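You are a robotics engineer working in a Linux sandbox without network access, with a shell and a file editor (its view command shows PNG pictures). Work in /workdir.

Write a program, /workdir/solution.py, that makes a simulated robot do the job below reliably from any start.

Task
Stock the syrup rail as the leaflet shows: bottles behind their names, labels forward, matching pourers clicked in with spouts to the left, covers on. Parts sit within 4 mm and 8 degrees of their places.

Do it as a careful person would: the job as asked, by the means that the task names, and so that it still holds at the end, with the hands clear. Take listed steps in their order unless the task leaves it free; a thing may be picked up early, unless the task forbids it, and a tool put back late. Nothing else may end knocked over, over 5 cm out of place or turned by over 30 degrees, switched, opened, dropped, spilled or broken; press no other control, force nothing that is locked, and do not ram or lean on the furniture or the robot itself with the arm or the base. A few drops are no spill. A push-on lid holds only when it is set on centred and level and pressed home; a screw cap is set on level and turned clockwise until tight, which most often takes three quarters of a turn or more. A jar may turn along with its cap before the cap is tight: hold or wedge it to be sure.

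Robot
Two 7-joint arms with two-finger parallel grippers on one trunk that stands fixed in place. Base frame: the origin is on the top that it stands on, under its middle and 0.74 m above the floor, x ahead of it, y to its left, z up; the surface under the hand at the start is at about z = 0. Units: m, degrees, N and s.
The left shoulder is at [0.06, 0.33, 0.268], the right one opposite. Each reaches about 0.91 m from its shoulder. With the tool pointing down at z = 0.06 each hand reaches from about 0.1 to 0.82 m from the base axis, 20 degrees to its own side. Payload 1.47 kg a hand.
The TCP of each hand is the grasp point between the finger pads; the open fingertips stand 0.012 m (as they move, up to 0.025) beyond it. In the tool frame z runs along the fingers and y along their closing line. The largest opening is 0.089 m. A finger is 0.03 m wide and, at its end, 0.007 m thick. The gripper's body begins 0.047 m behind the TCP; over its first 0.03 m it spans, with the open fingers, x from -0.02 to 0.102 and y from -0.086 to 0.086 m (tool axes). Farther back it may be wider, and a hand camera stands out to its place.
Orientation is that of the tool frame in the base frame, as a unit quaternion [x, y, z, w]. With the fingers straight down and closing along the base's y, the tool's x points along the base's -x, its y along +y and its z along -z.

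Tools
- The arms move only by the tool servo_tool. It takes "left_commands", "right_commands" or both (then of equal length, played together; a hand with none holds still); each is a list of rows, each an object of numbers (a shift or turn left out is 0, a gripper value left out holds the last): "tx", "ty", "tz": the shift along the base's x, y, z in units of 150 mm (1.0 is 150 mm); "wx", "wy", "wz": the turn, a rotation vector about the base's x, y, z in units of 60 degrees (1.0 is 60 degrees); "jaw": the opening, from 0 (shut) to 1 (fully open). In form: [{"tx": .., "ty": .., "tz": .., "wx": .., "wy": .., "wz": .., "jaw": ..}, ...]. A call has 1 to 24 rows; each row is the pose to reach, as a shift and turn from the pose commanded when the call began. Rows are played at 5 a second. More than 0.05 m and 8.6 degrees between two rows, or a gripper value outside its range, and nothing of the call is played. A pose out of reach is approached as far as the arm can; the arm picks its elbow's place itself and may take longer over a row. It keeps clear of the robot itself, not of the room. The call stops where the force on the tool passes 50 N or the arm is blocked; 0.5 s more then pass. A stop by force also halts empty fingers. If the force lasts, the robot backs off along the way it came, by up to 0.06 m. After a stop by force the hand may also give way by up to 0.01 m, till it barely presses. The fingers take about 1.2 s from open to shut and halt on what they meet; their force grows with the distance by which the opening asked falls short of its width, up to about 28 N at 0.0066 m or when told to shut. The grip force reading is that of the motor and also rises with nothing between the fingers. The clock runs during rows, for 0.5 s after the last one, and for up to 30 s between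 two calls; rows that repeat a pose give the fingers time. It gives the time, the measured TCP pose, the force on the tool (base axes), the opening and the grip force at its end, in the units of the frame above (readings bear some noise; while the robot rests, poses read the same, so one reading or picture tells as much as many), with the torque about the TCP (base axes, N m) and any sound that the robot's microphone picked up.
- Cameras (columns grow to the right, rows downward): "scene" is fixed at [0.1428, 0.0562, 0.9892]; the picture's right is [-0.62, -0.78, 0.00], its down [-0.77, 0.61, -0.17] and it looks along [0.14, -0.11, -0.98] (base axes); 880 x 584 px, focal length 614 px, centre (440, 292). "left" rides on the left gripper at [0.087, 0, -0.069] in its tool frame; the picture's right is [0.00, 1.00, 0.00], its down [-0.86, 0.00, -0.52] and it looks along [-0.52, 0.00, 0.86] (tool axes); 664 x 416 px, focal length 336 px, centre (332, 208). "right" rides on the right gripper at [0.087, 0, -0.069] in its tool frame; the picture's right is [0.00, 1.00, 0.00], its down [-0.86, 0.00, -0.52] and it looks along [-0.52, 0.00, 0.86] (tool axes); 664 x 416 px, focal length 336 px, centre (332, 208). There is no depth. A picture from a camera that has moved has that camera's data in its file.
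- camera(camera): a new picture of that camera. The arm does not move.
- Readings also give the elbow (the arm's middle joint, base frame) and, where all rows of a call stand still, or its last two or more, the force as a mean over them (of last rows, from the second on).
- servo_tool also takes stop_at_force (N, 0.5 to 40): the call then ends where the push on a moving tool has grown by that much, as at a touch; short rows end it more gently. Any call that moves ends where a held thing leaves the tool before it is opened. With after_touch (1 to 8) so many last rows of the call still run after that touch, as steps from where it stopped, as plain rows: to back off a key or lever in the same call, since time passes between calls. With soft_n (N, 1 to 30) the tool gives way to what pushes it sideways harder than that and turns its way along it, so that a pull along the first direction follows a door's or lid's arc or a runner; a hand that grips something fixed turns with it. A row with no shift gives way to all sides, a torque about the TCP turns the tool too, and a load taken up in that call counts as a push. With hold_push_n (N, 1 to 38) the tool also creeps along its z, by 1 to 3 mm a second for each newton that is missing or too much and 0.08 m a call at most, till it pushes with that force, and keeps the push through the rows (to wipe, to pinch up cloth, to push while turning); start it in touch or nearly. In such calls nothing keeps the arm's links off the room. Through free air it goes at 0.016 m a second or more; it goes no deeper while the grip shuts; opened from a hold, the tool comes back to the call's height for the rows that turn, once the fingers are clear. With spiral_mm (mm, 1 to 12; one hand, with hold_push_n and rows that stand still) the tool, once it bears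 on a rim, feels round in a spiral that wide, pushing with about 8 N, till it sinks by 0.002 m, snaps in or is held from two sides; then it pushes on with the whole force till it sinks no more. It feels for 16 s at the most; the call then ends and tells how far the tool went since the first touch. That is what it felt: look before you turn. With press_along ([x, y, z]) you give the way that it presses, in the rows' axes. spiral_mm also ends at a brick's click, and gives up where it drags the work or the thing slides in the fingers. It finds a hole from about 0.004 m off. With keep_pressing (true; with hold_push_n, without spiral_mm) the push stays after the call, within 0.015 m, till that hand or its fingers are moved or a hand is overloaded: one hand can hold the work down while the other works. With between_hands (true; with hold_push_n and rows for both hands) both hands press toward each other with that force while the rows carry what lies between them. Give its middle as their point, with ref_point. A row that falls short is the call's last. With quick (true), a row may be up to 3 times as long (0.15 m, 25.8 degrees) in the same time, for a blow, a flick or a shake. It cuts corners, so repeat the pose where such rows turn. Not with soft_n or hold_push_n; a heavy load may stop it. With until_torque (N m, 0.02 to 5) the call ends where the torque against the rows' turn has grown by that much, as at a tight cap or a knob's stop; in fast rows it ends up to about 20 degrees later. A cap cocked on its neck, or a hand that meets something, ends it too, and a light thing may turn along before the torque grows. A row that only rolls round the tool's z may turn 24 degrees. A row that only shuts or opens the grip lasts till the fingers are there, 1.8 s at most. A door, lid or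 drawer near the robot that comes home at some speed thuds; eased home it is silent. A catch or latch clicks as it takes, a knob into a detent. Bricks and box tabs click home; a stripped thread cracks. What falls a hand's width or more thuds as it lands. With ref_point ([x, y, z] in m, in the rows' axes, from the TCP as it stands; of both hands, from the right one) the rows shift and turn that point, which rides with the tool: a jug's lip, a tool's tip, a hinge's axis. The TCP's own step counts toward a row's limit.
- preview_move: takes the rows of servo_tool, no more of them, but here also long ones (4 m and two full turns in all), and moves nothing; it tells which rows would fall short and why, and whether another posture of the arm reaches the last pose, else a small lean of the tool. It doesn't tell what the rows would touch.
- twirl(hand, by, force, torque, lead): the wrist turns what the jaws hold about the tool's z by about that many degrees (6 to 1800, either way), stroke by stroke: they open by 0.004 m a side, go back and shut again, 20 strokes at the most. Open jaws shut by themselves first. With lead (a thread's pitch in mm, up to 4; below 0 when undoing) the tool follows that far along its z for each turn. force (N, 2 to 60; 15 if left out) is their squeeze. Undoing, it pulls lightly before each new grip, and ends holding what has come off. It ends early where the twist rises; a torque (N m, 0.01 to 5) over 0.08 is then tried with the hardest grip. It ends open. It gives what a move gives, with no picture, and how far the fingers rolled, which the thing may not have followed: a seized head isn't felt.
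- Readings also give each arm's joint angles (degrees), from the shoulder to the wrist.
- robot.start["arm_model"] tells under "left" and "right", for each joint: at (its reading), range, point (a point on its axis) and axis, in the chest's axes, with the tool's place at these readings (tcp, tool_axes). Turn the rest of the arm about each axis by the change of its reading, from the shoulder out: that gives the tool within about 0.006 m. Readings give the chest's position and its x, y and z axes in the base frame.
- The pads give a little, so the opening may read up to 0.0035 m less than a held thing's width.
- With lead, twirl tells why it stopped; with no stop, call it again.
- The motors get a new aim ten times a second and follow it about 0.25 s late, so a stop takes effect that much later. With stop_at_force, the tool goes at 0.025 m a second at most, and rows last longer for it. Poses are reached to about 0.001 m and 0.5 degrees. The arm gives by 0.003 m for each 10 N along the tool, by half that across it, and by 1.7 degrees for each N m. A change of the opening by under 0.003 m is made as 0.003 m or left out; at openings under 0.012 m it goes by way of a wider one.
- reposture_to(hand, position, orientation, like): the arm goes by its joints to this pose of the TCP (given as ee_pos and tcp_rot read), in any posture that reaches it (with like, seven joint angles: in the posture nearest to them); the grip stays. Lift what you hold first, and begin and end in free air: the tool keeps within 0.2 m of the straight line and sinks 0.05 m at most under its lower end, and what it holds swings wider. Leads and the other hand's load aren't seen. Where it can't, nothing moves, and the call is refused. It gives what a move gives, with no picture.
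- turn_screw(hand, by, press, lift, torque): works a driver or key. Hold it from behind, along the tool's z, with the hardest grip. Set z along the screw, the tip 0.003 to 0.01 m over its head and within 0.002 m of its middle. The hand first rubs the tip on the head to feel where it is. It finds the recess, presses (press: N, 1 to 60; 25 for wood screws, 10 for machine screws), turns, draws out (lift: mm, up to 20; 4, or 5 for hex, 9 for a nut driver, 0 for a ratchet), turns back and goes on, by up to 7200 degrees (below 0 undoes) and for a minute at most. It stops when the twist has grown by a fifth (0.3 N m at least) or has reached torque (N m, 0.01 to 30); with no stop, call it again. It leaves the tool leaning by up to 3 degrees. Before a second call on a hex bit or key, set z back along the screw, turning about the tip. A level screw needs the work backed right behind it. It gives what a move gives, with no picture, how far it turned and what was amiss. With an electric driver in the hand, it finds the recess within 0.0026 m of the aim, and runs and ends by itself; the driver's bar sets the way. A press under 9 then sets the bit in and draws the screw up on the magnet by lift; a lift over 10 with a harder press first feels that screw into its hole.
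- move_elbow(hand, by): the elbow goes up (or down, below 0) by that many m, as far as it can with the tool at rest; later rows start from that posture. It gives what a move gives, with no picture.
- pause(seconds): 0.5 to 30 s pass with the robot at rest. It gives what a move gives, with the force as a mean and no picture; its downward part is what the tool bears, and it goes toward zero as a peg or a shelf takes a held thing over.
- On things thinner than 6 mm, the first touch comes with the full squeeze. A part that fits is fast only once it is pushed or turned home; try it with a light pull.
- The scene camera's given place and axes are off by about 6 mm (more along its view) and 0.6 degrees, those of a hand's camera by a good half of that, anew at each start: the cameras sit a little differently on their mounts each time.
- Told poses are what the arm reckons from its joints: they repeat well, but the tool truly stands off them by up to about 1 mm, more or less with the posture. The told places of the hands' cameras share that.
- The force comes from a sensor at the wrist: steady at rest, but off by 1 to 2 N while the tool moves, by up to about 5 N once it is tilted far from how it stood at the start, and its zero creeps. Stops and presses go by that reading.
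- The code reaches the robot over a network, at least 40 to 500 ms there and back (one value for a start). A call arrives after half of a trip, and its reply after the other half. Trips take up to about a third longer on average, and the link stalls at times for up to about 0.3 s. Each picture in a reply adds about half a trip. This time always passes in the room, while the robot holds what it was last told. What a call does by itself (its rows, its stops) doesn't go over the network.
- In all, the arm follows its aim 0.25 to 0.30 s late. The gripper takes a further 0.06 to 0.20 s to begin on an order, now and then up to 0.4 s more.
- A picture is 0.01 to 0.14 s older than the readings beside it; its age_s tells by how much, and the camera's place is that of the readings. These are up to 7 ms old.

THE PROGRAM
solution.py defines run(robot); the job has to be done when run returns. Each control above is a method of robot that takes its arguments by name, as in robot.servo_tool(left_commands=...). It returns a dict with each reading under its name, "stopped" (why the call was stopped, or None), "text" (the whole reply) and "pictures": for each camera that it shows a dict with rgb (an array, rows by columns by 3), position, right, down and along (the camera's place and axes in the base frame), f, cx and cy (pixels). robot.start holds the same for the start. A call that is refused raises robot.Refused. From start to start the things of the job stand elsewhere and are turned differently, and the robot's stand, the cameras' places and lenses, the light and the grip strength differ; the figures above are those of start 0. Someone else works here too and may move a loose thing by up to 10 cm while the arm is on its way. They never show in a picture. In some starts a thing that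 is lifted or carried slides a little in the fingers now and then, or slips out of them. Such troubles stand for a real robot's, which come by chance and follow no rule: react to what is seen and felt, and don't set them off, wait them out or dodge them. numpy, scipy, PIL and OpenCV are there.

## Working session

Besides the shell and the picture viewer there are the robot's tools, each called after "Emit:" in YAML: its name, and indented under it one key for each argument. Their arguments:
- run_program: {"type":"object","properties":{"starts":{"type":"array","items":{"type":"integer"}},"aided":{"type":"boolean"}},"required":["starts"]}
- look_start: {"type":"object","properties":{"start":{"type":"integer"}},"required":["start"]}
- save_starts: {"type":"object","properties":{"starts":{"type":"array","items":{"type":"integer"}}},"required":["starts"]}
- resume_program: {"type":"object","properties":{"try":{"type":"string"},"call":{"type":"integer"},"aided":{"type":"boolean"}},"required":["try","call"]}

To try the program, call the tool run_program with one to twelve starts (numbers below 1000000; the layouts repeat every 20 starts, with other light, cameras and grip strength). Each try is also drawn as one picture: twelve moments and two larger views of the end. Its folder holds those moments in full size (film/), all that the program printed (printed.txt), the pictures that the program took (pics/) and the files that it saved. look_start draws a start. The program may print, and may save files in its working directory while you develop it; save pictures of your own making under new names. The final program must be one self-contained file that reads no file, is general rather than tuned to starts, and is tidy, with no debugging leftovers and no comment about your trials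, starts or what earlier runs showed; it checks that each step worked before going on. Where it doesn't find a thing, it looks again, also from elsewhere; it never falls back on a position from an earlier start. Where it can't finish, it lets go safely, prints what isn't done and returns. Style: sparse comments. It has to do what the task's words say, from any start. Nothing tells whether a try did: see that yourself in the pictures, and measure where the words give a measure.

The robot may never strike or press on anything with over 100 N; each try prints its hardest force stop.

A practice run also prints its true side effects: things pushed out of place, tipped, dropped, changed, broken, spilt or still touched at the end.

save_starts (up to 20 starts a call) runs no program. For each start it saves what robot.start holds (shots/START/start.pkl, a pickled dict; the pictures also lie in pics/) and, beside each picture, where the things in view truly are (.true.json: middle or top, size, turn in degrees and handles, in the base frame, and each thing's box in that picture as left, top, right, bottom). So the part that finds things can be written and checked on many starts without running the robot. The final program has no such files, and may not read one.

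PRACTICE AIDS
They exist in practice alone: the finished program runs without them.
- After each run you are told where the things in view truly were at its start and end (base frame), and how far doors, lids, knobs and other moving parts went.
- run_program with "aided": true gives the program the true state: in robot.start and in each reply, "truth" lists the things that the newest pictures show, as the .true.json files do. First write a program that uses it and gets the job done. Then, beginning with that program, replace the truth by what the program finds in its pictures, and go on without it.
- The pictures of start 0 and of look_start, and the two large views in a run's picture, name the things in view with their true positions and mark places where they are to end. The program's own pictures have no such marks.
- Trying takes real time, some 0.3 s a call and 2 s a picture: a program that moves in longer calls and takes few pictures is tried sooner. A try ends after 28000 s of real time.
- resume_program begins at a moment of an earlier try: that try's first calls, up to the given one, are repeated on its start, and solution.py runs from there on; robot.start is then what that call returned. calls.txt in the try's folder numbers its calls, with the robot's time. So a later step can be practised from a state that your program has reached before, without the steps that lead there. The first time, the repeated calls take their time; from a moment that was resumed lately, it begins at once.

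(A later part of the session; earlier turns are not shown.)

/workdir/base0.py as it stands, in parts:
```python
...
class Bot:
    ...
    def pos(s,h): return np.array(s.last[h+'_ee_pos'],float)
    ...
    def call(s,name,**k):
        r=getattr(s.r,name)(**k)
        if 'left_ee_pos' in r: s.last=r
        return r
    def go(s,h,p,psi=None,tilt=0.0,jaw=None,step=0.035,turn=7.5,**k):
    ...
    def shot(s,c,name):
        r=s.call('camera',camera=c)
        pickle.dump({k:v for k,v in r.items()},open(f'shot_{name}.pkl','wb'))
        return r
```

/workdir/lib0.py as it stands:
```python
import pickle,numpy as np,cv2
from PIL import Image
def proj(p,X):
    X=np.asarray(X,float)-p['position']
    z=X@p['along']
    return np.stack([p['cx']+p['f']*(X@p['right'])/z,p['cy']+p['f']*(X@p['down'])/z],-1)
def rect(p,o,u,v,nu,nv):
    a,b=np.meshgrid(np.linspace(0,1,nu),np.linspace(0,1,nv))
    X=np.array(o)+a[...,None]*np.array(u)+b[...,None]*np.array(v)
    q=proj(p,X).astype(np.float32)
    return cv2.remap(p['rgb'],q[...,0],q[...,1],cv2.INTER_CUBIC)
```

Emit:
run_program:
  starts: [0]
  aided: true

```text
start 0: the program ran to its end; ended at 54 s after 28 calls; force stops 0; side effects: none; picture: runs/003_start0/film.png
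truly, at the start (base frame, m): small honey bottle middle [0.253, -0.097, 0.08], turned -50.0 degrees; dust cover middle [0.31, -0.315, 0.039], turned -90.0 degrees; small grenadine bottle middle [0.261, -0.18, 0.08], turned -115.0 degrees; dust cover middle [0.322, -0.251, 0.039], turned -90.0 degrees; small mint bottle middle [0.261, 0.07, 0.08], turned -75.0 degrees; dust cover middle [0.369, -0.332, 0.039], turned -142.0 degrees; small violet bottle middle [0.251, -0.013, 0.08], turned -140.0 degrees; dust cover middle [0.392, -0.251, 0.039], turned -90.0 degrees; yellow pourer middle [0.374, 0.18, 0.051], turned -20.0 degrees; red pourer middle [0.316, 0.18, 0.051], turned 110.0 degrees; green pourer middle [0.432, 0.18, 0.051], turned -150.0 degrees; purple pourer middle [0.258, 0.18, 0.051], turned 40.0 degrees; syrup rail middle [0.4, -0.055, 0.037], turned -90.0 degrees; pourer block middle [0.345, 0.18, 0.023], turned -90.0 degrees; syrup leaflet middle [0.625, -0.055, 0.133], turned -90.0 degrees; black prep board middle [0.355, -0.055, 0.006], turned -90.0 degrees
truly, at the end (base frame, m): small honey bottle middle [0.253, -0.097, 0.08], turned -50.0 degrees; dust cover middle [0.31, -0.315, 0.039], turned -90.0 degrees; small grenadine bottle middle [0.261, -0.18, 0.08], turned -115.0 degrees; dust cover middle [0.246, -0.286, 0.039], turned -88.0 degrees; small mint bottle middle [0.261, 0.07, 0.08], turned -75.0 degrees; dust cover middle [0.369, -0.332, 0.039], turned -142.0 degrees; small violet bottle middle [0.251, -0.013, 0.08], turned -140.0 degrees; dust cover middle [0.392, -0.251, 0.039], turned -90.0 degrees; yellow pourer middle [0.374, 0.18, 0.051], turned -20.0 degrees; red pourer middle [0.316, 0.18, 0.051], turned 110.0 degrees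; green pourer middle [0.432, 0.18, 0.051], turned -150.0 degrees; purple pourer middle [0.258, 0.18, 0.051], turned 40.0 degrees; pourer block middle [0.345, 0.18, 0.023], turned -90.0 degrees; syrup rail middle [0.4, -0.055, 0.037], turned -90.0 degrees; black prep board middle [0.355, -0.055, 0.006], turned -90.0 degrees; syrup leaflet middle [0.625, -0.055, 0.133], turned -90.0 degrees
que: [0.02, 0.07, 0.0]
right_grip_width: 0.0888
right_grasp_force: 0.0
right_joint angles: [-15.7, -43.9, -0.6, 131.5, -0.2, 92.5, -106.2]
right_elbow: [-0.0992, -0.286, 0.5161]
right joints allow a turn about the tool's z of: [360.0, -170.0]
chest position: [0.0, 0.0001, 0.2681]
chest axes: [[1.0, 0.0, 0.0], [0.0, 1.0, 0.0], [0.0, 0.0, 1.0]] dict_keys(['stopped', 'text', 'time', 'left_ee_pos', 'left_tcp_rot', 'left_force', 'left_wrist_torque', 'left_grip_width', 'left_grasp_force', 'left_joint angles', 'left_elbow', 'right_ee_pos', 'right_tcp_rot', 'right_force', 'right_wrist_torque', 'right_grip_width', 'right_grasp_force', 'right_joint angles', 'right_elbow', "right joints allow a turn about the tool's z of", 'chest position', 'chest axes', 'truth', 'pictures']) dict_keys([])
go left [0.38 0.18 0.27] 180 0.0 err [-0.5  0.3  0.1] -0.1 [ 2.490e+01 -2.430e+01  1.000e-01  1.335e+02  1.000e-01  7.060e+01
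 -1.551e+02] t 5.3
taken dict_keys(['stopped', 'text', 'taken', 'truth', 'pictures'])
go left [0.4  0.18 0.13] 180 0.0 err [-0.3 -0.4  0. ] -0.1 [  24.9  -10.2   -1.1  145.5   -0.2   44.7 -156. ] t 8.0
go left [0.345 0.16  0.13 ] 270 0.0 err [ 0.8  0.5 -0.3] 0.5 [ 17.6 -18.6  13.3 152.9   6.   45.5 -63.6] t 12.1
go left [0.345 0.18  0.13 ] 360 0.0 err [ 0.  -0.5 -0.2] -0.3 [  3.3 -22.4  25.3 154.6  12.9  46.4  17.6] t 16.1
go left [0.345 0.18  0.25 ] 360 0.0 err [-0.6 -0.1  0.5] 0.0 [  2.2 -32.6  21.3 140.8  12.3  70.4  16.3] t 18.5
go left [ 0.4   -0.055  0.25 ] 360 0.0 err [ 0.6 -0.5  0.1] 0.1 [  8.6  10.7  43.3 103.4  -7.9  69.3  54.4] t 20.8
go left [ 0.4   -0.055  0.25 ] 270 0.0 err [-0.3  0.5  0. ] 0.2 [ -1.4  12.3  54.5 104.1 -10.6  69.  -33.7] t 25.0
go left [ 0.42  -0.055  0.25 ] 180 0.0 err [0.3 0.  0.1] -0.2 [ -10.7   22.2   67.5  100.   -21.4   72.3 -118.2] t 29.2
go left [ 0.25  -0.013  0.2  ] 180 0.0 err [-0.6  0.5  0. ] -0.1 [  -5.9  -28.2   60.7  134.1   27.4   63.7 -141.4] t 32.0
go left [ 0.25  -0.055  0.3  ] 180 0.0 err [ 0.5 -0.2 -0.1] 0.1 [  -9.6  -24.    61.9  114.4   21.5   78.4 -134.5] t 34.4
go left [0.3 0.3 0.3] 270 0.0 err [-0.2  0.  -0.4] 0.3 [ -29.6  -53.7   23.   142.7   18.6   88.9 -105.6] t 38.4
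go right [ 0.35 -0.28  0.25] 90 0.0 err [ 0.4  0.2 -0.4] -0.2 [-10.1 -37.7  16.3 145.   10.2  71.9 -90. ] t 40.3
go right [ 0.35 -0.28  0.12] 180 0.0 err [0.2 0.6 0.8] -0.1 [-60.8 -65.7  67.6 154.9  59.7  77.  143.1] t 49.4
go right [ 0.35 -0.28  0.3 ] 180 0.0 err [-0.7 -0.6  0.6] 0.0 [-63.6 -62.6  43.3 133.9  38.3  98.4 146.4] t 52.3
```

```bash
cd /workdir; ls runs/003_start0 runs/003_start0/*/; cat runs/003_start0/calls.txt | head -8 | cut -c1-200; head -c 1500 runs/003_start0/printed.txt; python3 -c "
from lib0 import *
ims=[]
for i in [1,2,3,7]:
    r=pickle.load(open(f'runs/003_start0/shot_a{i}.pkl','rb'))
    ims.append(cv2.resize(list(r['pictures'].values())[0]['rgb'],None,fx=1.5,fy=1.5,interpolation=cv2.INTER_CUBIC))
print(r['truth'][:2] if isinstance(r['truth'],list) else r['truth'])
Image.fromarray(np.vstack([np.hstack(ims[:2]),np.hstack(ims[2:])])).save('v/a.png')
"
```

```text
runs/003_start0:
calls.txt
film
film.png
pics
printed.txt
shot_a0.pkl
shot_a1.pkl
shot_a10.pkl
shot_a11.pkl
shot_a2.pkl
shot_a3.pkl
shot_a4.pkl
shot_a5.pkl
shot_a6.pkl
shot_a7.pkl
shot_a8.pkl
shot_a9.pkl
solution.py

runs/003_start0/film/:
00_0s.png
01_5s.png
02_12s.png
03_18s.png
04_25s.png
05_32s.png
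06_32s.png
07_38s.png
08_45s.png
09_52s.png
10_53s.png
11_54s.png

runs/003_start0/pics/:
000_left.json
000_left.png
000_right.json
000_right.png
000_scene.json
000_scene.png
004_left.json
004_left.png
006_left.json
006_left.png
009_left.json
009_left.png
011_left.json
011_left.png
015_left.json
015_left.png
018_left.json
018_left.png
020_left.json
020_left.png
023_left.json
023_left.png
025_left.json
025_left.png
032_right.json
032_right.png
035_right.json
035_right.png
036_scene.json
036_scene.png
1 3.3 s servo_tool
2 5.3 s servo_tool
3 5.7 s camera
4 8.0 s servo_tool
5 8.4 s camera
6 12.1 s servo_tool
7 12.6 s camera
8 16.1 s servo_tool
['Refused', 'start']
go right [ 0.3  -0.4   0.36] 90 0.0 err [-0.8 -0.4  0.7] 0.1 [ -15.7  -43.9   -0.6  131.5   -0.2   92.5 -106.2] t 3.3
time: 3.3
left_ee_pos: [0.4542, 0.0892, 0.2773]
left_tcp_rot: [0.001, 1.0, 0.0, 0.0]
left_force: [-0.1, -0.1, 0.2]
left_wrist_torque: [0.02, -0.01, 0.0]
left_grip_width: 0.0888
left_grasp_force: 0.0
left_joint angles: [27.3, -3.1, 4.1, 112.3, 0.3, 70.8, -148.9]
left_elbow: [0.0911, 0.31, 0.5632]
right_ee_pos: [0.2992, -0.4004, 0.3607]
right_tcp_rot: [0.707, 0.708, 0.001, -0.001]
right_force: [0.5, 0.0, 0.3]
right_wrist_torque: [0.02, 0.07, 0.0]
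right_grip_width: 0.0888
right_grasp_force: 0.0
right_joint angles: [-15.7, -43.9, -0.6, 131.5, -0.2, 92.5, -106.2]
right_elbow: [-0.0992, -0.286, 0.5161]
right joints allow a turn about the tool's z of: [360.0, -170.0]
chest position: [0.0, 0.0001, 0.2681]
chest axes: [[1.0, 0.0, 0.0], [0.0, 1.0, 0.0], [0.0, 0.0, 1.0]] dict_keys(['stopped', 'text', 'time', 'left_ee_pos', 'left_tcp_rot', 'left_force', 'left_wrist_torque', 'left_grip_width', 'left_grasp_force', 'left_joint angles', 'left_elbow', 'right_ee_pos', 'right_tcp_rot', 'right_force', 'right_wrist_torque', 'right_grip_width', 'right_grasp_force', 'right_joint angles', 'right_elbow', "right joints allow a turn about the tool's z of", 'chest position', 'chest axes', 'truth', 'pictures']) dict_keys([])
go left [0.38 0.18 0.27] 180 0.0 err [-0.5  0.3  0.1] -0.1 [ 2.490e+01 -2.430e+01  1.000e-01  1.335e+02  1.000e-01  7.060e+01
 -1.551e+02] t 5.3
[{'name': 'small honey bottle', 'centre': [0.253, -0.097, 0.08], 'size': [0.05, 0.05, 0.136], 'yaw': -50.0, 'tilt': 0, 'foot_top_z': [0.012, 0.148]}, {'name': 'dust cover', 'centre': [0.31, -0.315, 0.039], 'size': [0.035, 0.035, 0.054], 'yaw': -90.0, 'tilt': 0, 'foot_top_z': [0.012, 0.066]}]
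```

View /workdir/v/a.png

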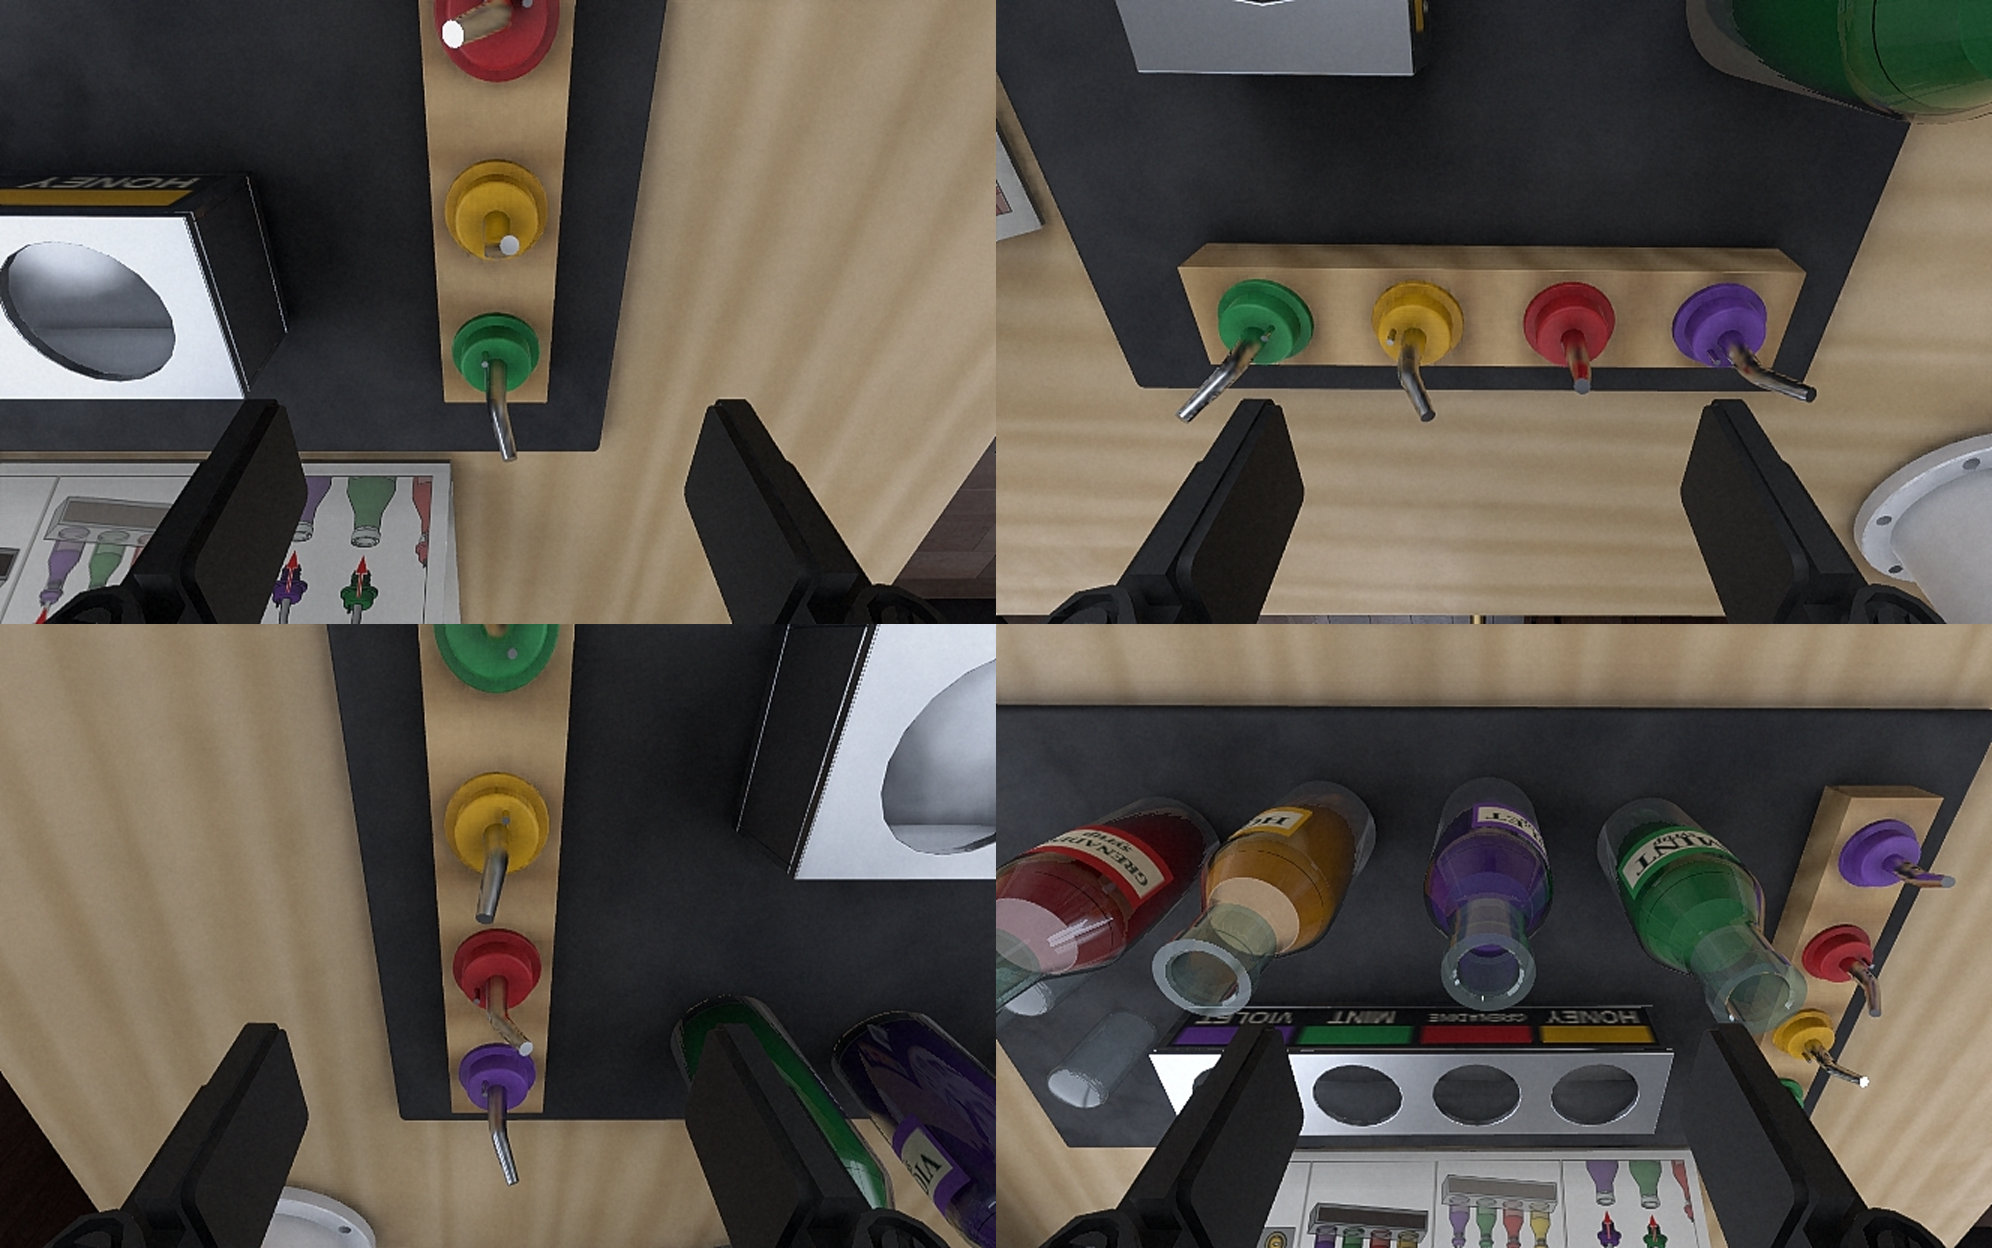

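```bash
cd /workdir; python3 -c "
from lib0 import *
ims=[]
for i in [4,5,6,8,9,10]:
    r=pickle.load(open(f'runs/003_start0/shot_a{i}.pkl','rb'))
    ims.append(list(r['pictures'].values())[0]['rgb'])
Image.fromarray(np.vstack([np.hstack(ims[:2]),np.hstack(ims[2:4]),np.hstack(ims[4:])])).save('v/a.png')
"
```

```text
(no output)
```

View /workdir/v/a.png

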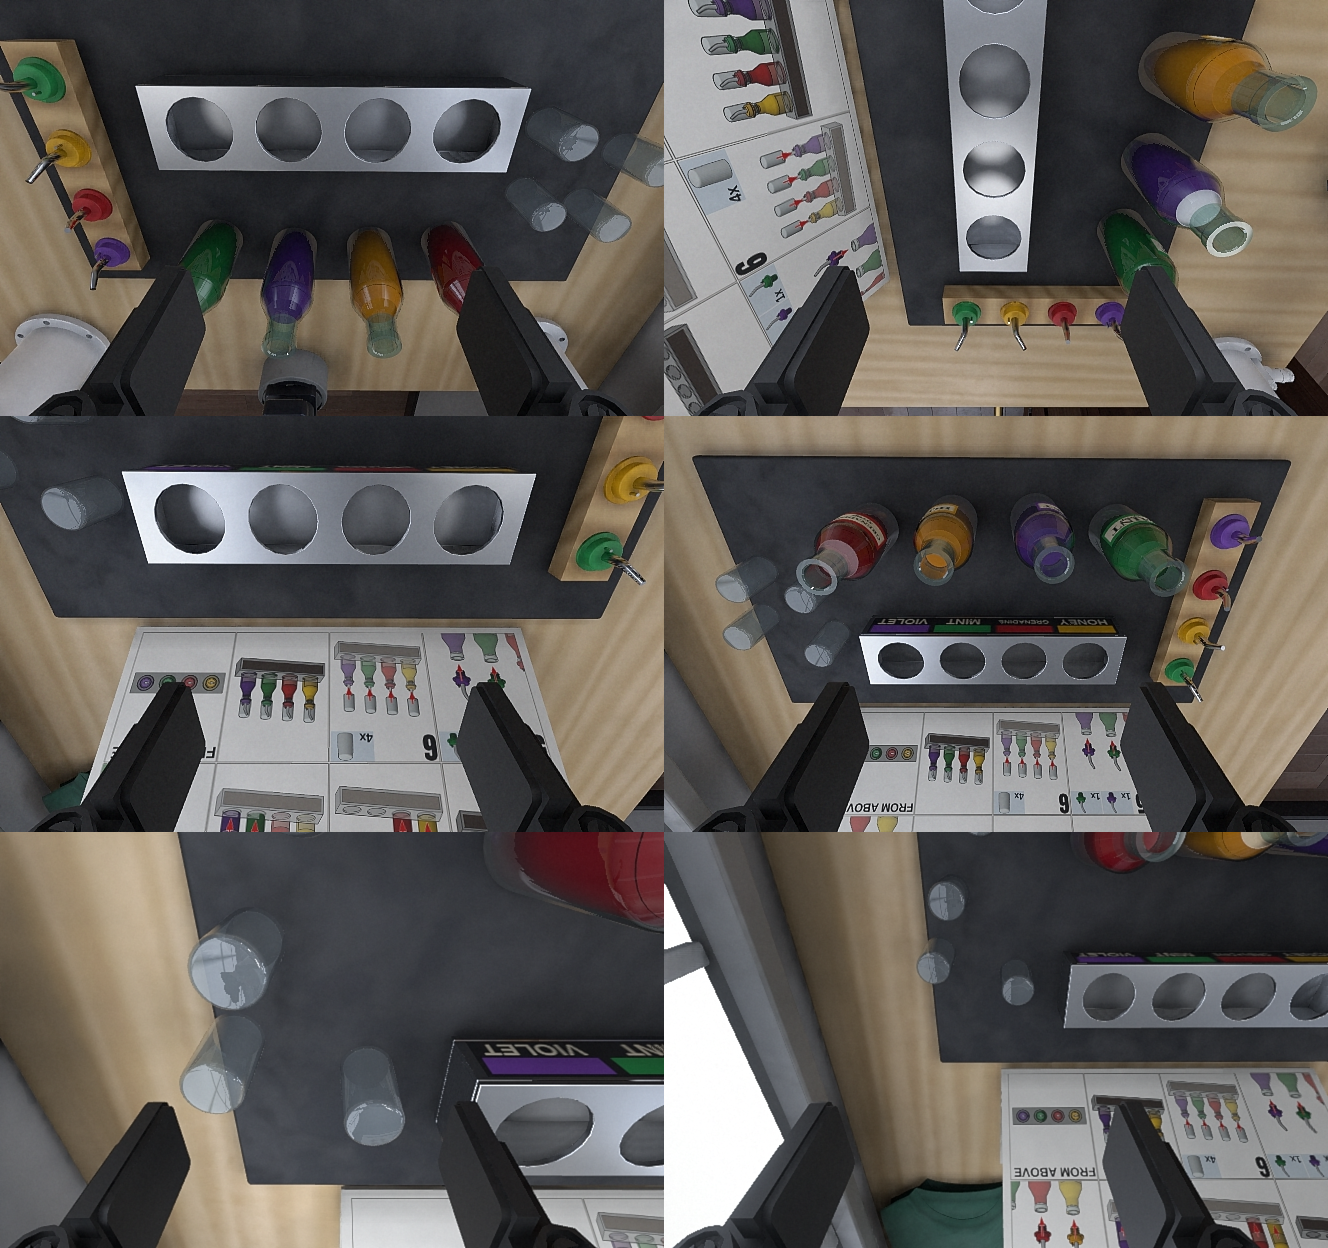

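```bash
cd /workdir; cat > vis0.py <<'E'
import numpy as np, cv2, pickle
from PIL import Image
from scipy.spatial.transform import Rotation as Rot
from scipy.optimize import least_squares
class View:
    def __init__(s,pic,mount=np.zeros(6)):
        s.rgb=pic['rgb']; s.img=cv2.GaussianBlur(pic['rgb'].astype(np.float32),(0,0),0.7)
        A=np.column_stack([pic['right'],pic['down'],pic['along']]); u,_,v=np.linalg.svd(A); s.A0=u@v
        s.c0=np.array(pic['position'],float); s.f=pic['f']; s.pp=np.array([pic['cx']-.5,pic['cy']-.5]); s.set(mount)
    def set(s,m):
        s.A=s.A0@Rot.from_rotvec(m[3:6]).as_matrix(); s.c=s.c0+s.A0@m[:3]
    def px(s,X):
        Y=(np.asarray(X)-s.c)@s.A
        return s.pp+s.f*Y[...,:2]/Y[...,2:]
    def ray(s,uv):
        uv=np.asarray(uv,float); d=np.concatenate([(uv-s.pp)/s.f,np.ones(uv.shape[:-1]+(1,))],-1)
        return d@s.A.T
    def at_z(s,uv,z):
        d=s.ray(uv); return s.c+d*((z-s.c[2])/d[...,2:])
    def sample(s,uv,img=None):
        uv=np.asarray(uv,np.float32)
        return cv2.remap(s.img if img is None else img,uv[...,0],uv[...,1],cv2.INTER_LINEAR,borderMode=cv2.BORDER_REPLICATE)
    def edges(s,X,T,w):
        p=s.px(X); t=s.px(X+1e-4*T)-p; t/=np.linalg.norm(t,axis=1,keepdims=True); n=np.stack([-t[:,1],t[:,0]],1)
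        o=np.arange(-w-1,w+1.01,.5)
        prof=sum(s.sample(p[:,None]+n[:,None]*o[None,:,None]+k*t[:,None]) for k in (-1,0,1))/3
        g=np.linalg.norm(prof[:,2:]-prof[:,:-2],axis=2); o=o[1:-1]
        i=np.argmax(g[:,1:-1],1)+1; r=np.arange(len(p)); a,b,c=g[r,i-1],g[r,i],g[r,i+1]
        d=o[i]+.25*(a-c)/np.minimum(a-2*b+c,-1e-6)
        h,W=s.rgb.shape[:2]
        ok=(b>6)&(b>=a)&(b>=c)&(p[:,0]>4)&(p[:,0]<W-5)&(p[:,1]>4)&(p[:,1]<h-5)
        return p+n*d[:,None],n,ok
def circle(c,r,n=48):
    a=np.arange(n)*2*np.pi/n; z=np.zeros(n)
    return np.array(c)+r*np.stack([np.cos(a),np.sin(a),z],1),np.stack([-np.sin(a),np.cos(a),z],1)
def line(a,b,n):
    a,b=np.array(a,float),np.array(b,float); t=(np.arange(n)+.5)/n
    return a+(b-a)*t[:,None],np.tile((b-a)/np.linalg.norm(b-a),(n,1))
def cat(L): return np.vstack([l[0] for l in L]),np.vstack([l[1] for l in L])
def load(path):
    r=pickle.load(open(path,'rb')); return list(r['pictures'].values())[0]
def overlay(v,pts,box,k=4,col=(255,0,255)):
    x0,y0,x1,y1=box; im=cv2.resize(v.rgb[y0:y1,x0:x1],None,fx=k,fy=k,interpolation=cv2.INTER_CUBIC)
    for p in v.px(pts):
        q=(p-[x0,y0]+.5)*k-.5
        if np.all(np.abs(q)<1e4): cv2.circle(im,(int(round(q[0])),int(round(q[1]))),1,col,-1)
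    return im
E
cat > cal0.py <<'E'
from vis0 import *
V=[View(load(f'runs/003_start0/shot_a{i}.pkl')) for i in (0,4,5,6,7,8,1)]
def model(p):
    x,y,z,L,W,pit,r,off=p
    C=[(x-W/2,y-L/2,z),(x+W/2,y-L/2,z),(x+W/2,y+L/2,z),(x-W/2,y+L/2,z)]
    return cat([circle((x+off,y+pit*k,z),r) for k in (-1.5,-.5,.5,1.5)]+[line(C[i],C[(i+1)%4],[14,50][i%2]) for i in range(4)])
p=np.r_[np.zeros(6),.4,-.055,.062,.292,.068,.07,.0265,0]
for w in (8,6,4,2,2,2):
    X,T=model(p[6:]); obs=[v.edges(X,T,w) for v in V]
    def res(p):
        X,_=model(p[6:]); out=[]
        for v,(q,n,ok) in zip(V,obs):
            v.set(p[:6]); out.append(((v.px(X)-q)*n).sum(1)[ok])
        return np.concatenate(out)
    p=least_squares(res,p,loss='cauchy',f_scale=w/5,x_scale=1e-3).x; r=res(p)
    print(w,np.round(p[:3]*1e3,2),np.round(np.degrees(p[3:6]),2),np.round(p[6:]*1e3,2),len(r),np.median(abs(r)))
np.save('mount0.npy',p[:6])
for v,(q,n,ok) in zip(V,obs):
    X,_=model(p[6:]); r=((v.px(X)-q)*n).sum(1)[ok]; print(ok.sum(),np.median(abs(r)))
E
python3 cal0.py; python3 -c "import torch" ; pip list 2>/dev/null
```

```text
8 [ -1.4  -30.85  54.56] [ 0.07  0.51 -0.09] [ 3.9977e+02 -5.6180e+01 -1.6200e+00  2.9230e+02  6.7780e+01  7.0070e+01
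  2.5790e+01 -9.0000e-02] 1761 0.2964090996948415
6 [ -1.43 -30.42  53.99] [ 0.08  0.52 -0.09] [ 3.9975e+02 -5.6170e+01 -9.1000e-01  2.9227e+02  6.7800e+01  7.0080e+01
  2.5880e+01 -6.0000e-02] 1748 0.26486785894584086
4 [ -1.48 -29.73  52.97] [ 0.1   0.52 -0.09] [ 3.9974e+02 -5.6170e+01  3.3000e-01  2.9227e+02  6.7810e+01  7.0070e+01
  2.5870e+01 -5.0000e-02] 1750 0.2478225142520214
2 [ -1.49 -26.79  48.3 ] [ 0.12  0.52 -0.1 ] [ 3.9971e+02 -5.6170e+01  5.8400e+00  2.9227e+02  6.7800e+01  7.0060e+01
  2.5870e+01 -1.0000e-02] 1748 0.2333683549072644
2 [ -1.48 -25.95  46.94] [ 0.12  0.52 -0.1 ] [ 3.9971e+02 -5.6170e+01  7.4200e+00  2.9227e+02  6.7790e+01  7.0060e+01
  2.5870e+01 -1.0000e-02] 1749 0.23316163400531065
2 [ -1.49 -26.37  47.63] [ 0.12  0.52 -0.1 ] [ 3.9971e+02 -5.6170e+01  6.6200e+00  2.9228e+02  6.7790e+01  7.0060e+01
  2.5870e+01 -1.0000e-02] 1748 0.23270935703704798
206 0.47335446220582145
320 0.2322470943013044
243 0.15906860800535072
320 0.23935756151792906
260 0.289962094210545
320 0.1925241217551477
79 0.4744186729963349Traceback (most recent call last):
  File "<string>", line 1, in <module>
    import torch
ModuleNotFoundError: No module named 'torch'
```

```bash
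cd /workdir; sed -i 's/        return np.concatenate(out)/        return np.concatenate(out+[[(p[8]-.062)*1e3]*20])/' cal0.py; sed -i 's/^from vis0 import \*/from vis0 import *; np.set_printoptions(suppress=True)/' cal0.py; python3 cal0.py | sed -n 6p
cat > m1.py <<'E'
from vis0 import *; np.set_printoptions(suppress=True,precision=2)
m=np.load('mount0.npy')
V={i:View(load(f'runs/003_start0/shot_a{i}.pkl'),m) for i in range(9)}
def fitc(views,p,ws=(4,3,2,1.5),free=None):
    p=np.array(p,float)
    for w in ws:
        X,T=circle(p[:3],p[3],72); obs=[v.edges(X,T,w) for v in views]
        def res(p):
            X,_=circle(p[:3],p[3],72)
            return np.concatenate([((v.px(X)-q)*n).sum(1)[ok] for v,(q,n,ok) in zip(views,obs)])
        p=least_squares(res,p,loss='cauchy',f_scale=w/5,x_scale=1e-3).x
    print(p*1e3,len(res(p)),np.median(abs(res(p)))); return p
for x in (.432,.374,.316,.258):
    vs=[V[i] for i in (1,2,3)]
    fitc(vs,[x,.1795,.036,.0175]); fitc(vs,[x,.1795,.046,.0135],ws=(3,2,1.5))
for c in [(.251,-.014),(.253,-.098),(.261,.069)]:
    fitc([V[i] for i in (5,7,8)],[*c,.148,.015]);fitc([V[i] for i in (5,7,8)],[*c,.148,.0105])
def tri(L):
    A=np.zeros((3,3));b=np.zeros(3)
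    for v,uv in L:
        d=v.ray(uv);d/=np.linalg.norm(d);P=np.eye(3)-np.outer(d,d);A+=P;b+=P@v.c
    return np.linalg.solve(A,b)
f=lambda x,y,i:((x-996*(i%2))/1.5,(y-624*(i//2))/1.5)
print('yellow tip',tri([(V[1],f(509,245,0)),(V[2],f(1427,415,1)),(V[3],f(484,918,2))])*1e3)
print('red tip',tri([(V[1],f(453,33,0)),(V[2],f(1581,385,1)),(V[3],f(526,1048,2))])*1e3)
print('green vent',tri([(V[1],f(485,364,0)),(V[2],f(1265,337,1)),(V[3],f(512,653,2))])*1e3)
E
python3 m1.py
```

```text
2 [-1.45  2.39  0.25] [ 0.15  0.51 -0.12] [399.75 -56.23  62.   292.32  67.79  70.07  25.89  -0.  ] 1768 0.23886864509416966
[432.29 179.05  35.16  17.8 ] 143 0.2684849368219525
[432.41 178.99  45.52  13.31] 163 0.26132148543249306
[374.35 178.97  36.82  17.36] 190 0.36598017412210637
[374.16 178.98  45.9   13.3 ] 192 0.30750641273034873
[316.21 179.01  35.26  17.65] 153 0.31703269499215947
[316.31 178.96  45.85  13.21] 160 0.3263483366953651
[258.38 179.13  35.45  17.83] 112 0.3695816793801935
[258.45 179.13  45.89  13.31] 129 0.21715617515690147
[250.52 -14.59 148.64  13.93] 207 0.15222302550611147
[250.44 -14.63 147.76   9.3 ] 193 0.13929959373427458
[252.46 -98.59 148.56  13.92] 202 0.16169517358397553
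[252.6  -98.7  147.26   9.39] 195 0.2279267188832418
[260.71  68.46 148.58  13.9 ] 123 0.18062743090268096
[260.64  68.5  147.61   9.27] 138 0.17455234624047133
yellow tip [365.43 182.24  84.4 ]
red tip [319.57 170.12  84.55]
green vent [425.25 175.06  53.19]
```

```bash
cd /workdir; sed -i 's/^import numpy as np, cv2, pickle/import numpy as np, cv2, pickle\nnp.set_printoptions(suppress=True,precision=4,linewidth=200)/' base0.py; cat >> base0.py <<'E'
    def jaw(s,h,w):
        r=s.call('servo_tool',**{h+'_commands':[{'jaw':w}]}); s.rep(h,r,'jaw'); return r
    def rep(s,h,r,tag=''):
        extra=[l for l in r['text'].split('\n') if not l.startswith(('left_','right_','chest','time'))]
        print(tag,s.pos(h),'F',r[h+'_force'],'T',r[h+'_wrist_torque'],'w',r[h+'_grip_width'],r[h+'_grasp_force'],r['stopped'],extra)
    def true(s,name,c='scene'):
        r=s.call('camera',camera=c)
        L=[t for t in r['truth'] if name in t['name']]
        print('   true',[(t['name'],t['centre'],t['yaw'],t['tilt']) for t in L])
        return L
E
cat base0.py > solution.py; cat >> solution.py <<'E'
def run(robot):
    b=Bot(robot); h='left'; B=np.array([0,-.001,0])
    b.go('right',[0.3,-0.40,0.36],90)
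    rail=np.array(b.true('rail')[0]['centre'])
    b.go(h,[0.253,-0.097,0.23],220)
    t=b.true('honey',h)[0]; c=np.array(t['centre'])+B; lab=t['yaw']-90
    b.go(h,[c[0],c[1],.20],lab,jaw=.6); b.shot(h,'b0')
    b.go(h,[c[0],c[1],.151],lab); b.shot(h,'b1')
    b.jaw(h,0); b.shot(h,'b2')
    b.rep(h,b.go(h,[c[0],c[1],.215],lab)); b.shot(h,'b3'); b.true('honey',h)
    b.rep(h,b.call('pause',seconds=.5))
    x,y=rail[0],rail[1]+.105-.001
    b.go(h,[x,y,.215],180); b.shot(h,'b4'); b.true('honey',h)
    b.rep(h,b.go(h,[x,y,.145],180,step=.01,stop_at_force=6)); b.true('honey',h)
    b.jaw(h,.6); b.go(h,[x,y,.22],180); b.shot(h,'b5'); b.true('honey',h)
    b.go(h,[.374,.18,.22],250)
    b.go(h,[.374,.18,.13],250)
    t=b.true('yellow',h)[0]; c=np.array(t['centre'])+B; sp=t['yaw']+180
    b.go(h,[c[0],c[1],.13],sp+180,jaw=.5); b.shot(h,'p0')
    b.rep(h,b.go(h,[c[0],c[1],.063],sp+180,step=.01,stop_at_force=6)); b.shot(h,'p1')
    b.jaw(h,0); b.shot(h,'p2')
    b.rep(h,b.go(h,[c[0],c[1],.10],sp+180,step=.01)); b.shot(h,'p3'); b.true('yellow',h)
    b.go(h,[c[0],c[1],.215],sp+180)
    b.go(h,[x,y,.215],270); b.shot(h,'p4'); b.true('yellow',h)
    b.rep(h,b.go(h,[x,y,.170],270,step=.005,stop_at_force=4)); b.true('yellow',h);b.shot(h,'p5')
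    for i in range(5):
        b.rep(h,b.go(h,[x,y,.165],270,step=.002,stop_at_force=8+6*i)); b.true('yellow',h)
    b.shot(h,'p6')
    b.jaw(h,.6); b.go(h,[x,y,.25],270); b.shot(h,'p7'); b.true('yellow',h); b.true('honey',h)
    b.go(h,[.3,.35,.3],270)
    h='right'
    b.go(h,[.39,-.251,.2],0)
    b.go(h,[.39,-.251,.13],0)
    L=b.true('cover',h); t=min(L,key=lambda t:np.hypot(t['centre'][0]-.39,t['centre'][1]+.251)); c=np.array(t['centre'])
    b.go(h,[c[0],c[1],.13],-45,jaw=.6); b.shot(h,'c0')
    b.rep(h,b.go(h,[c[0],c[1],.063],-45,step=.01,stop_at_force=6)); b.shot(h,'c1')
    b.jaw(h,0); b.shot(h,'c2')
    b.go(h,[c[0],c[1],.27],-45); b.shot(h,'c3')
    y+=.001
    b.go(h,[x,y,.27],0); b.shot(h,'c4'); b.true('cover',h)
    b.rep(h,b.go(h,[x,y,.195],0,step=.01,stop_at_force=3)); b.true('cover',h);b.shot(h,'c5')
    b.rep(h,b.go(h,[x,y,.195],0,step=.002,stop_at_force=10)); b.true('cover',h);b.shot(h,'c6')
    b.jaw(h,.6); b.go(h,[x,y,.28],0); b.shot(h,'c7')
    b.go(h,[.3,-.35,.3],0)
E
```

```text
(no output)
```

Emit:
run_program:
  starts: [0]
  aided: true

```text
start 0: the program ran to its end; ended at 122 s after 83 calls; force stops 0; side effects: none; picture: runs/004_start0/film.png
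truly, at the start (base frame, m): small honey bottle middle [0.253, -0.097, 0.08], turned -50.0 degrees; dust cover middle [0.31, -0.315, 0.039], turned -90.0 degrees; small grenadine bottle middle [0.261, -0.18, 0.08], turned -115.0 degrees; dust cover middle [0.322, -0.251, 0.039], turned -90.0 degrees; small mint bottle middle [0.261, 0.07, 0.08], turned -75.0 degrees; dust cover middle [0.369, -0.332, 0.039], turned -142.0 degrees; small violet bottle middle [0.251, -0.013, 0.08], turned -140.0 degrees; dust cover middle [0.392, -0.251, 0.039], turned -90.0 degrees; yellow pourer middle [0.374, 0.18, 0.051], turned -20.0 degrees; red pourer middle [0.316, 0.18, 0.051], turned 110.0 degrees; green pourer middle [0.432, 0.18, 0.051], turned -150.0 degrees; purple pourer middle [0.258, 0.18, 0.051], turned 40.0 degrees; syrup rail middle [0.4, -0.055, 0.037], turned -90.0 degrees; pourer block middle [0.345, 0.18, 0.023], turned -90.0 degrees; syrup leaflet middle [0.625, -0.055, 0.133], turned -90.0 degrees; black prep board middle [0.355, -0.055, 0.006], turned -90.0 degrees
truly, at the end (base frame, m): small honey bottle middle [0.4, 0.05, 0.088], turned -91.0 degrees; dust cover middle [0.31, -0.315, 0.039], turned -90.0 degrees; small grenadine bottle middle [0.261, -0.18, 0.08], turned -115.0 degrees; dust cover middle [0.322, -0.251, 0.039], turned -90.0 degrees; small mint bottle middle [0.261, 0.07, 0.08], turned -75.0 degrees; dust cover middle [0.369, -0.332, 0.039], turned -142.0 degrees; small violet bottle middle [0.251, -0.013, 0.08], turned -140.0 degrees; dust cover middle [0.4, 0.05, 0.186], turned -45.0 degrees; yellow pourer middle [0.4, 0.05, 0.173], turned -90.0 degrees; red pourer middle [0.316, 0.18, 0.051], turned 110.0 degrees; green pourer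 middle [0.432, 0.18, 0.051], turned -150.0 degrees; purple pourer middle [0.258, 0.18, 0.051], turned 40.0 degrees; pourer block middle [0.345, 0.18, 0.023], turned -90.0 degrees; syrup rail middle [0.4, -0.055, 0.037], turned -90.0 degrees; black prep board middle [0.355, -0.055, 0.006], turned -90.0 degrees
e [('dust cover', [0.31, -0.315, 0.039], -90.0, 0), ('dust cover', [0.322, -0.251, 0.039], -90.0, 0), ('dust cover', [0.369, -0.332, 0.039], -142.0, 0), ('dust cover', [0.401, 0.05, 0.246], -45.0, 0)]
STOP stopped in row 8 (right hand): the force on the tool changed by as much as was asked; the commanded pose now lies on the row's line, as far along as the tool got
go right [0.4   0.05  0.195] 0 0.0 err [ 0.1  0.6 15.4] 0.2 [-66.2 -26.8 104.2 107.8  28.1  68.1  27.9] t 109.7
 [0.4001 0.0506 0.2104] F [-0.6, 0.1, 1.0] T [-0.06, 0.01, -0.01] w 0.0313 28.1 stopped in row 8 (right hand): the force on the tool changed by as much as was asked; the commanded pose now lies on the row's line, as far along as the tool got ["right joints allow a turn about the tool's z of: [170.0, -220.0]", "stopped in row 8 (right hand): the force on the tool changed by as much as was asked; the commanded pose now lies on the row's line, as far along as the tool got"]
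   true [('dust cover', [0.31, -0.315, 0.039], -90.0, 0), ('dust cover', [0.322, -0.251, 0.039], -90.0, 0), ('dust cover', [0.369, -0.332, 0.039], -142.0, 0), ('dust cover', [0.4, 0.05, 0.186], -45.0, 1)]
STOP stopped in row 5 (right hand): the force on the tool changed by as much as was asked; the commanded pose now lies on the row's line, as far along as the tool got
go right [0.4   0.05  0.195] 0 0.0 err [ 0.6  0.4 15.3] 0.3 [-66.1 -26.7 104.  108.   28.3  67.8  27.7] t 113.0
 [0.4006 0.0504 0.2103] F [-0.4, -0.1, 0.6] T [0.0, 0.01, -0.01] w 0.0313 27.6 stopped in row 5 (right hand): the force on the tool changed by as much as was asked; the commanded pose now lies on the row's line, as far along as the tool got ["right joints allow a turn about the tool's z of: [170.0, -220.0]", "stopped in row 5 (right hand): the force on the tool changed by as much as was asked; the commanded pose now lies on the row's line, as far along as the tool got"]
   true [('dust cover', [0.31, -0.315, 0.039], -90.0, 0), ('dust cover', [0.322, -0.251, 0.039], -90.0, 0), ('dust cover', [0.369, -0.332, 0.039], -142.0, 0), ('dust cover', [0.401, 0.05, 0.186], -45.0, 0)]
jaw [0.4008 0.0503 0.2102] F [0.1, 0.1, 0.0] T [-0.01, 0.03, -0.02] w 0.0536 0.1 None ["right joints allow a turn about the tool's z of: [170.0, -220.0]"]
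go right [0.4  0.05 0.28] 0 0.0 err [ 0.4 -0.8 -0.1] -0.2 [-63.  -23.6  98.5 100.3  24.1  77.1  30.8] t 117.2
go right [ 0.3  -0.35  0.3 ] 0 0.0 err [-1.1  0.2 -0.6] -0.3 [-25.6 -50.7  13.8 143.9  10.4  85.7 -17.2] t 121.3
```

```bash
cd /workdir; python3 - <<'E'
import re,ast
for l in open('runs/004_start0/printed.txt'):
    if l.startswith('STOP') or l.startswith('go'): continue
    l=re.sub(r"the force on the tool changed by as much as was asked; the commanded pose now lies on the row's line, as far along as the tool got","FORCE",l)
    l=re.sub(r'"(left|right) joints allow[^"]*",? ?','',l)
    print(l.rstrip()[:260])
E
python3 -c "
from vis0 import *
ims=[load(f'runs/004_start0/shot_{i}.pkl')['rgb'] for i in 'b0 b2 b4 b5 p0 p3 p4 p7 c0 c3 c4 c7'.split()]
Image.fromarray(np.vstack([np.hstack(ims[i:i+3]) for i in range(0,12,3)])).save('v/a.png')
"
```

```text
   true [('syrup rail', [0.4, -0.055, 0.037], -90.0, 0)]
   true [('small honey bottle', [0.253, -0.097, 0.08], -50.0, 0)]
jaw [ 0.2534 -0.0978  0.1508] F [-0.3, 0.2, -0.1] T [0.01, -0.04, 0.0] w 0.0271 27.9 None []
 [ 0.2528 -0.098   0.2148] F [0.0, 0.0, -3.2] T [0.0, -0.01, 0.0] w 0.0271 28.1 None []
   true [('small honey bottle', [0.253, -0.097, 0.144], -50.0, 0)]
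 [ 0.2528 -0.0982  0.2151] F [0.2, 0.1, -3.1] T [-0.01, 0.02, 0.0] w 0.0271 27.9 None []
   true [('small honey bottle', [0.399, 0.051, 0.144], -90.0, 0)]
 [0.4006 0.0485 0.1587] F [-0.1, -0.1, -1.8] T [0.03, 0.02, -0.01] w 0.0271 27.9 stopped in row 8 (left hand): FORCE ["stopped in row 8 (left hand): FORCE"]
   true [('small honey bottle', [0.4, 0.05, 0.088], -90.0, 0)]
jaw [0.4004 0.0486 0.1586] F [0.0, -0.2, 0.3] T [0.03, 0.01, 0.0] w 0.0536 0.0 None []
   true [('small honey bottle', [0.4, 0.049, 0.088], -90.0, 0)]
   true [('yellow pourer', [0.374, 0.18, 0.051], -20.0, 0)]
 [0.3736 0.1784 0.0633] F [-0.3, 0.2, 0.2] T [-0.03, -0.04, 0.0] w 0.0444 0.1 None []
jaw [0.3737 0.1784 0.0635] F [-0.2, 0.2, 0.3] T [-0.01, -0.03, 0.0] w 0.0269 28.2 None []
 [0.3746 0.1794 0.0995] F [0.1, 0.0, -0.1] T [0.0, 0.01, -0.01] w 0.0269 27.8 None []
   true [('yellow pourer', [0.374, 0.18, 0.086], -20.0, 0)]
   true [('yellow pourer', [0.401, 0.049, 0.202], -90.0, 0)]
 [0.4006 0.0485 0.1873] F [-0.3, 0.0, 0.8] T [0.01, -0.01, -0.01] w 0.0269 28.4 stopped in row 8 (left hand): FORCE ["stopped in row 8 (left hand): FORCE"]
   true [('yellow pourer', [0.401, 0.049, 0.174], -90.0, 0)]
 [0.4004 0.0487 0.1873] F [0.3, -0.1, 1.0] T [-0.01, 0.0, 0.0] w 0.0269 27.6 stopped in row 5 (left hand): FORCE ["stopped in row 5 (left hand): FORCE"]
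   true [('yellow pourer', [0.4, 0.05, 0.174], -90.0, 0)]
 [0.4008 0.0483 0.1872] F [0.2, -0.3, 1.2] T [0.01, 0.03, 0.0] w 0.0269 28.4 stopped in row 6 (left hand): FORCE ["stopped in row 6 (left hand): FORCE"]
   true [('yellow pourer', [0.401, 0.049, 0.174], -90.0, 0)]
 [0.4006 0.0486 0.1872] F [-0.5, 0.1, 2.0] T [-0.01, 0.03, -0.01] w 0.0269 27.6 stopped in row 8 (left hand): FORCE ["stopped in row 8 (left hand): FORCE"]
   true [('yellow pourer', [0.401, 0.049, 0.174], -90.0, 0)]
 [0.4014 0.0481 0.1859] F [-0.7, 0.9, -0.1] T [0.05, 0.06, -0.02] w 0.0269 27.8 stopped in row 10 (left hand): FORCE ['heard: snap', "stopped in row 10 (left hand): FORCE"]
   true [('yellow pourer', [0.401, 0.048, 0.173], -90.0, 0)]
 [0.4026 0.0471 0.1861] F [-0.4, 0.3, 0.5] T [0.0, -0.01, 0.0] w 0.0269 28.1 stopped in row 11 (left hand): FORCE ["stopped in row 11 (left hand): FORCE"]
   true [('yellow pourer', [0.403, 0.048, 0.174], -90.0, 2)]
jaw [0.4016 0.048  0.186 ] F [0.1, 0.2, 0.0] T [-0.02, 0.01, -0.01] w 0.0536 0.1 None []
   true [('yellow pourer', [0.399, 0.051, 0.173], -90.0, 0)]
   true [('small honey bottle', [0.399, 0.051, 0.088], -91.0, 0)]
   true [('dust cover', [0.31, -0.315, 0.039], -90.0, 0), ('dust cover', [0.322, -0.251, 0.039], -90.0, 0), ('dust cover', [0.369, -0.332, 0.039], -142.0, 0), ('dust cover', [0.392, -0.251, 0.039], -90.0, 0)]
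 [ 0.392  -0.2509  0.0624] F [0.3, 0.3, 0.1] T [-0.04, 0.06, 0.0] w 0.0529 0.1 None []
jaw [ 0.3921 -0.2509  0.0627] F [-0.3, 0.1, 0.5] T [-0.02, 0.01, -0.01] w 0.0313 27.7 None []
   true [('dust cover', [0.31, -0.315, 0.039], -90.0, 0), ('dust cover', [0.322, -0.251, 0.039], -90.0, 0), ('dust cover', [0.369, -0.332, 0.039], -142.0, 0), ('dust cover', [0.401, 0.05, 0.246], -45.0, 0)]
 [0.4001 0.0506 0.2104] F [-0.6, 0.1, 1.0] T [-0.06, 0.01, -0.01] w 0.0313 28.1 stopped in row 8 (right hand): FORCE ["stopped in row 8 (right hand): FORCE"]
   true [('dust cover', [0.31, -0.315, 0.039], -90.0, 0), ('dust cover', [0.322, -0.251, 0.039], -90.0, 0), ('dust cover', [0.369, -0.332, 0.039], -142.0, 0), ('dust cover', [0.4, 0.05, 0.186], -45.0, 1)]
 [0.4006 0.0504 0.2103] F [-0.4, -0.1, 0.6] T [0.0, 0.01, -0.01] w 0.0313 27.6 stopped in row 5 (right hand): FORCE ["stopped in row 5 (right hand): FORCE"]
   true [('dust cover', [0.31, -0.315, 0.039], -90.0, 0), ('dust cover', [0.322, -0.251, 0.039], -90.0, 0), ('dust cover', [0.369, -0.332, 0.039], -142.0, 0), ('dust cover', [0.401, 0.05, 0.186], -45.0, 0)]
jaw [0.4008 0.0503 0.2102] F [0.1, 0.1, 0.0] T [-0.01, 0.03, -0.02] w 0.0536 0.1 None []
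```

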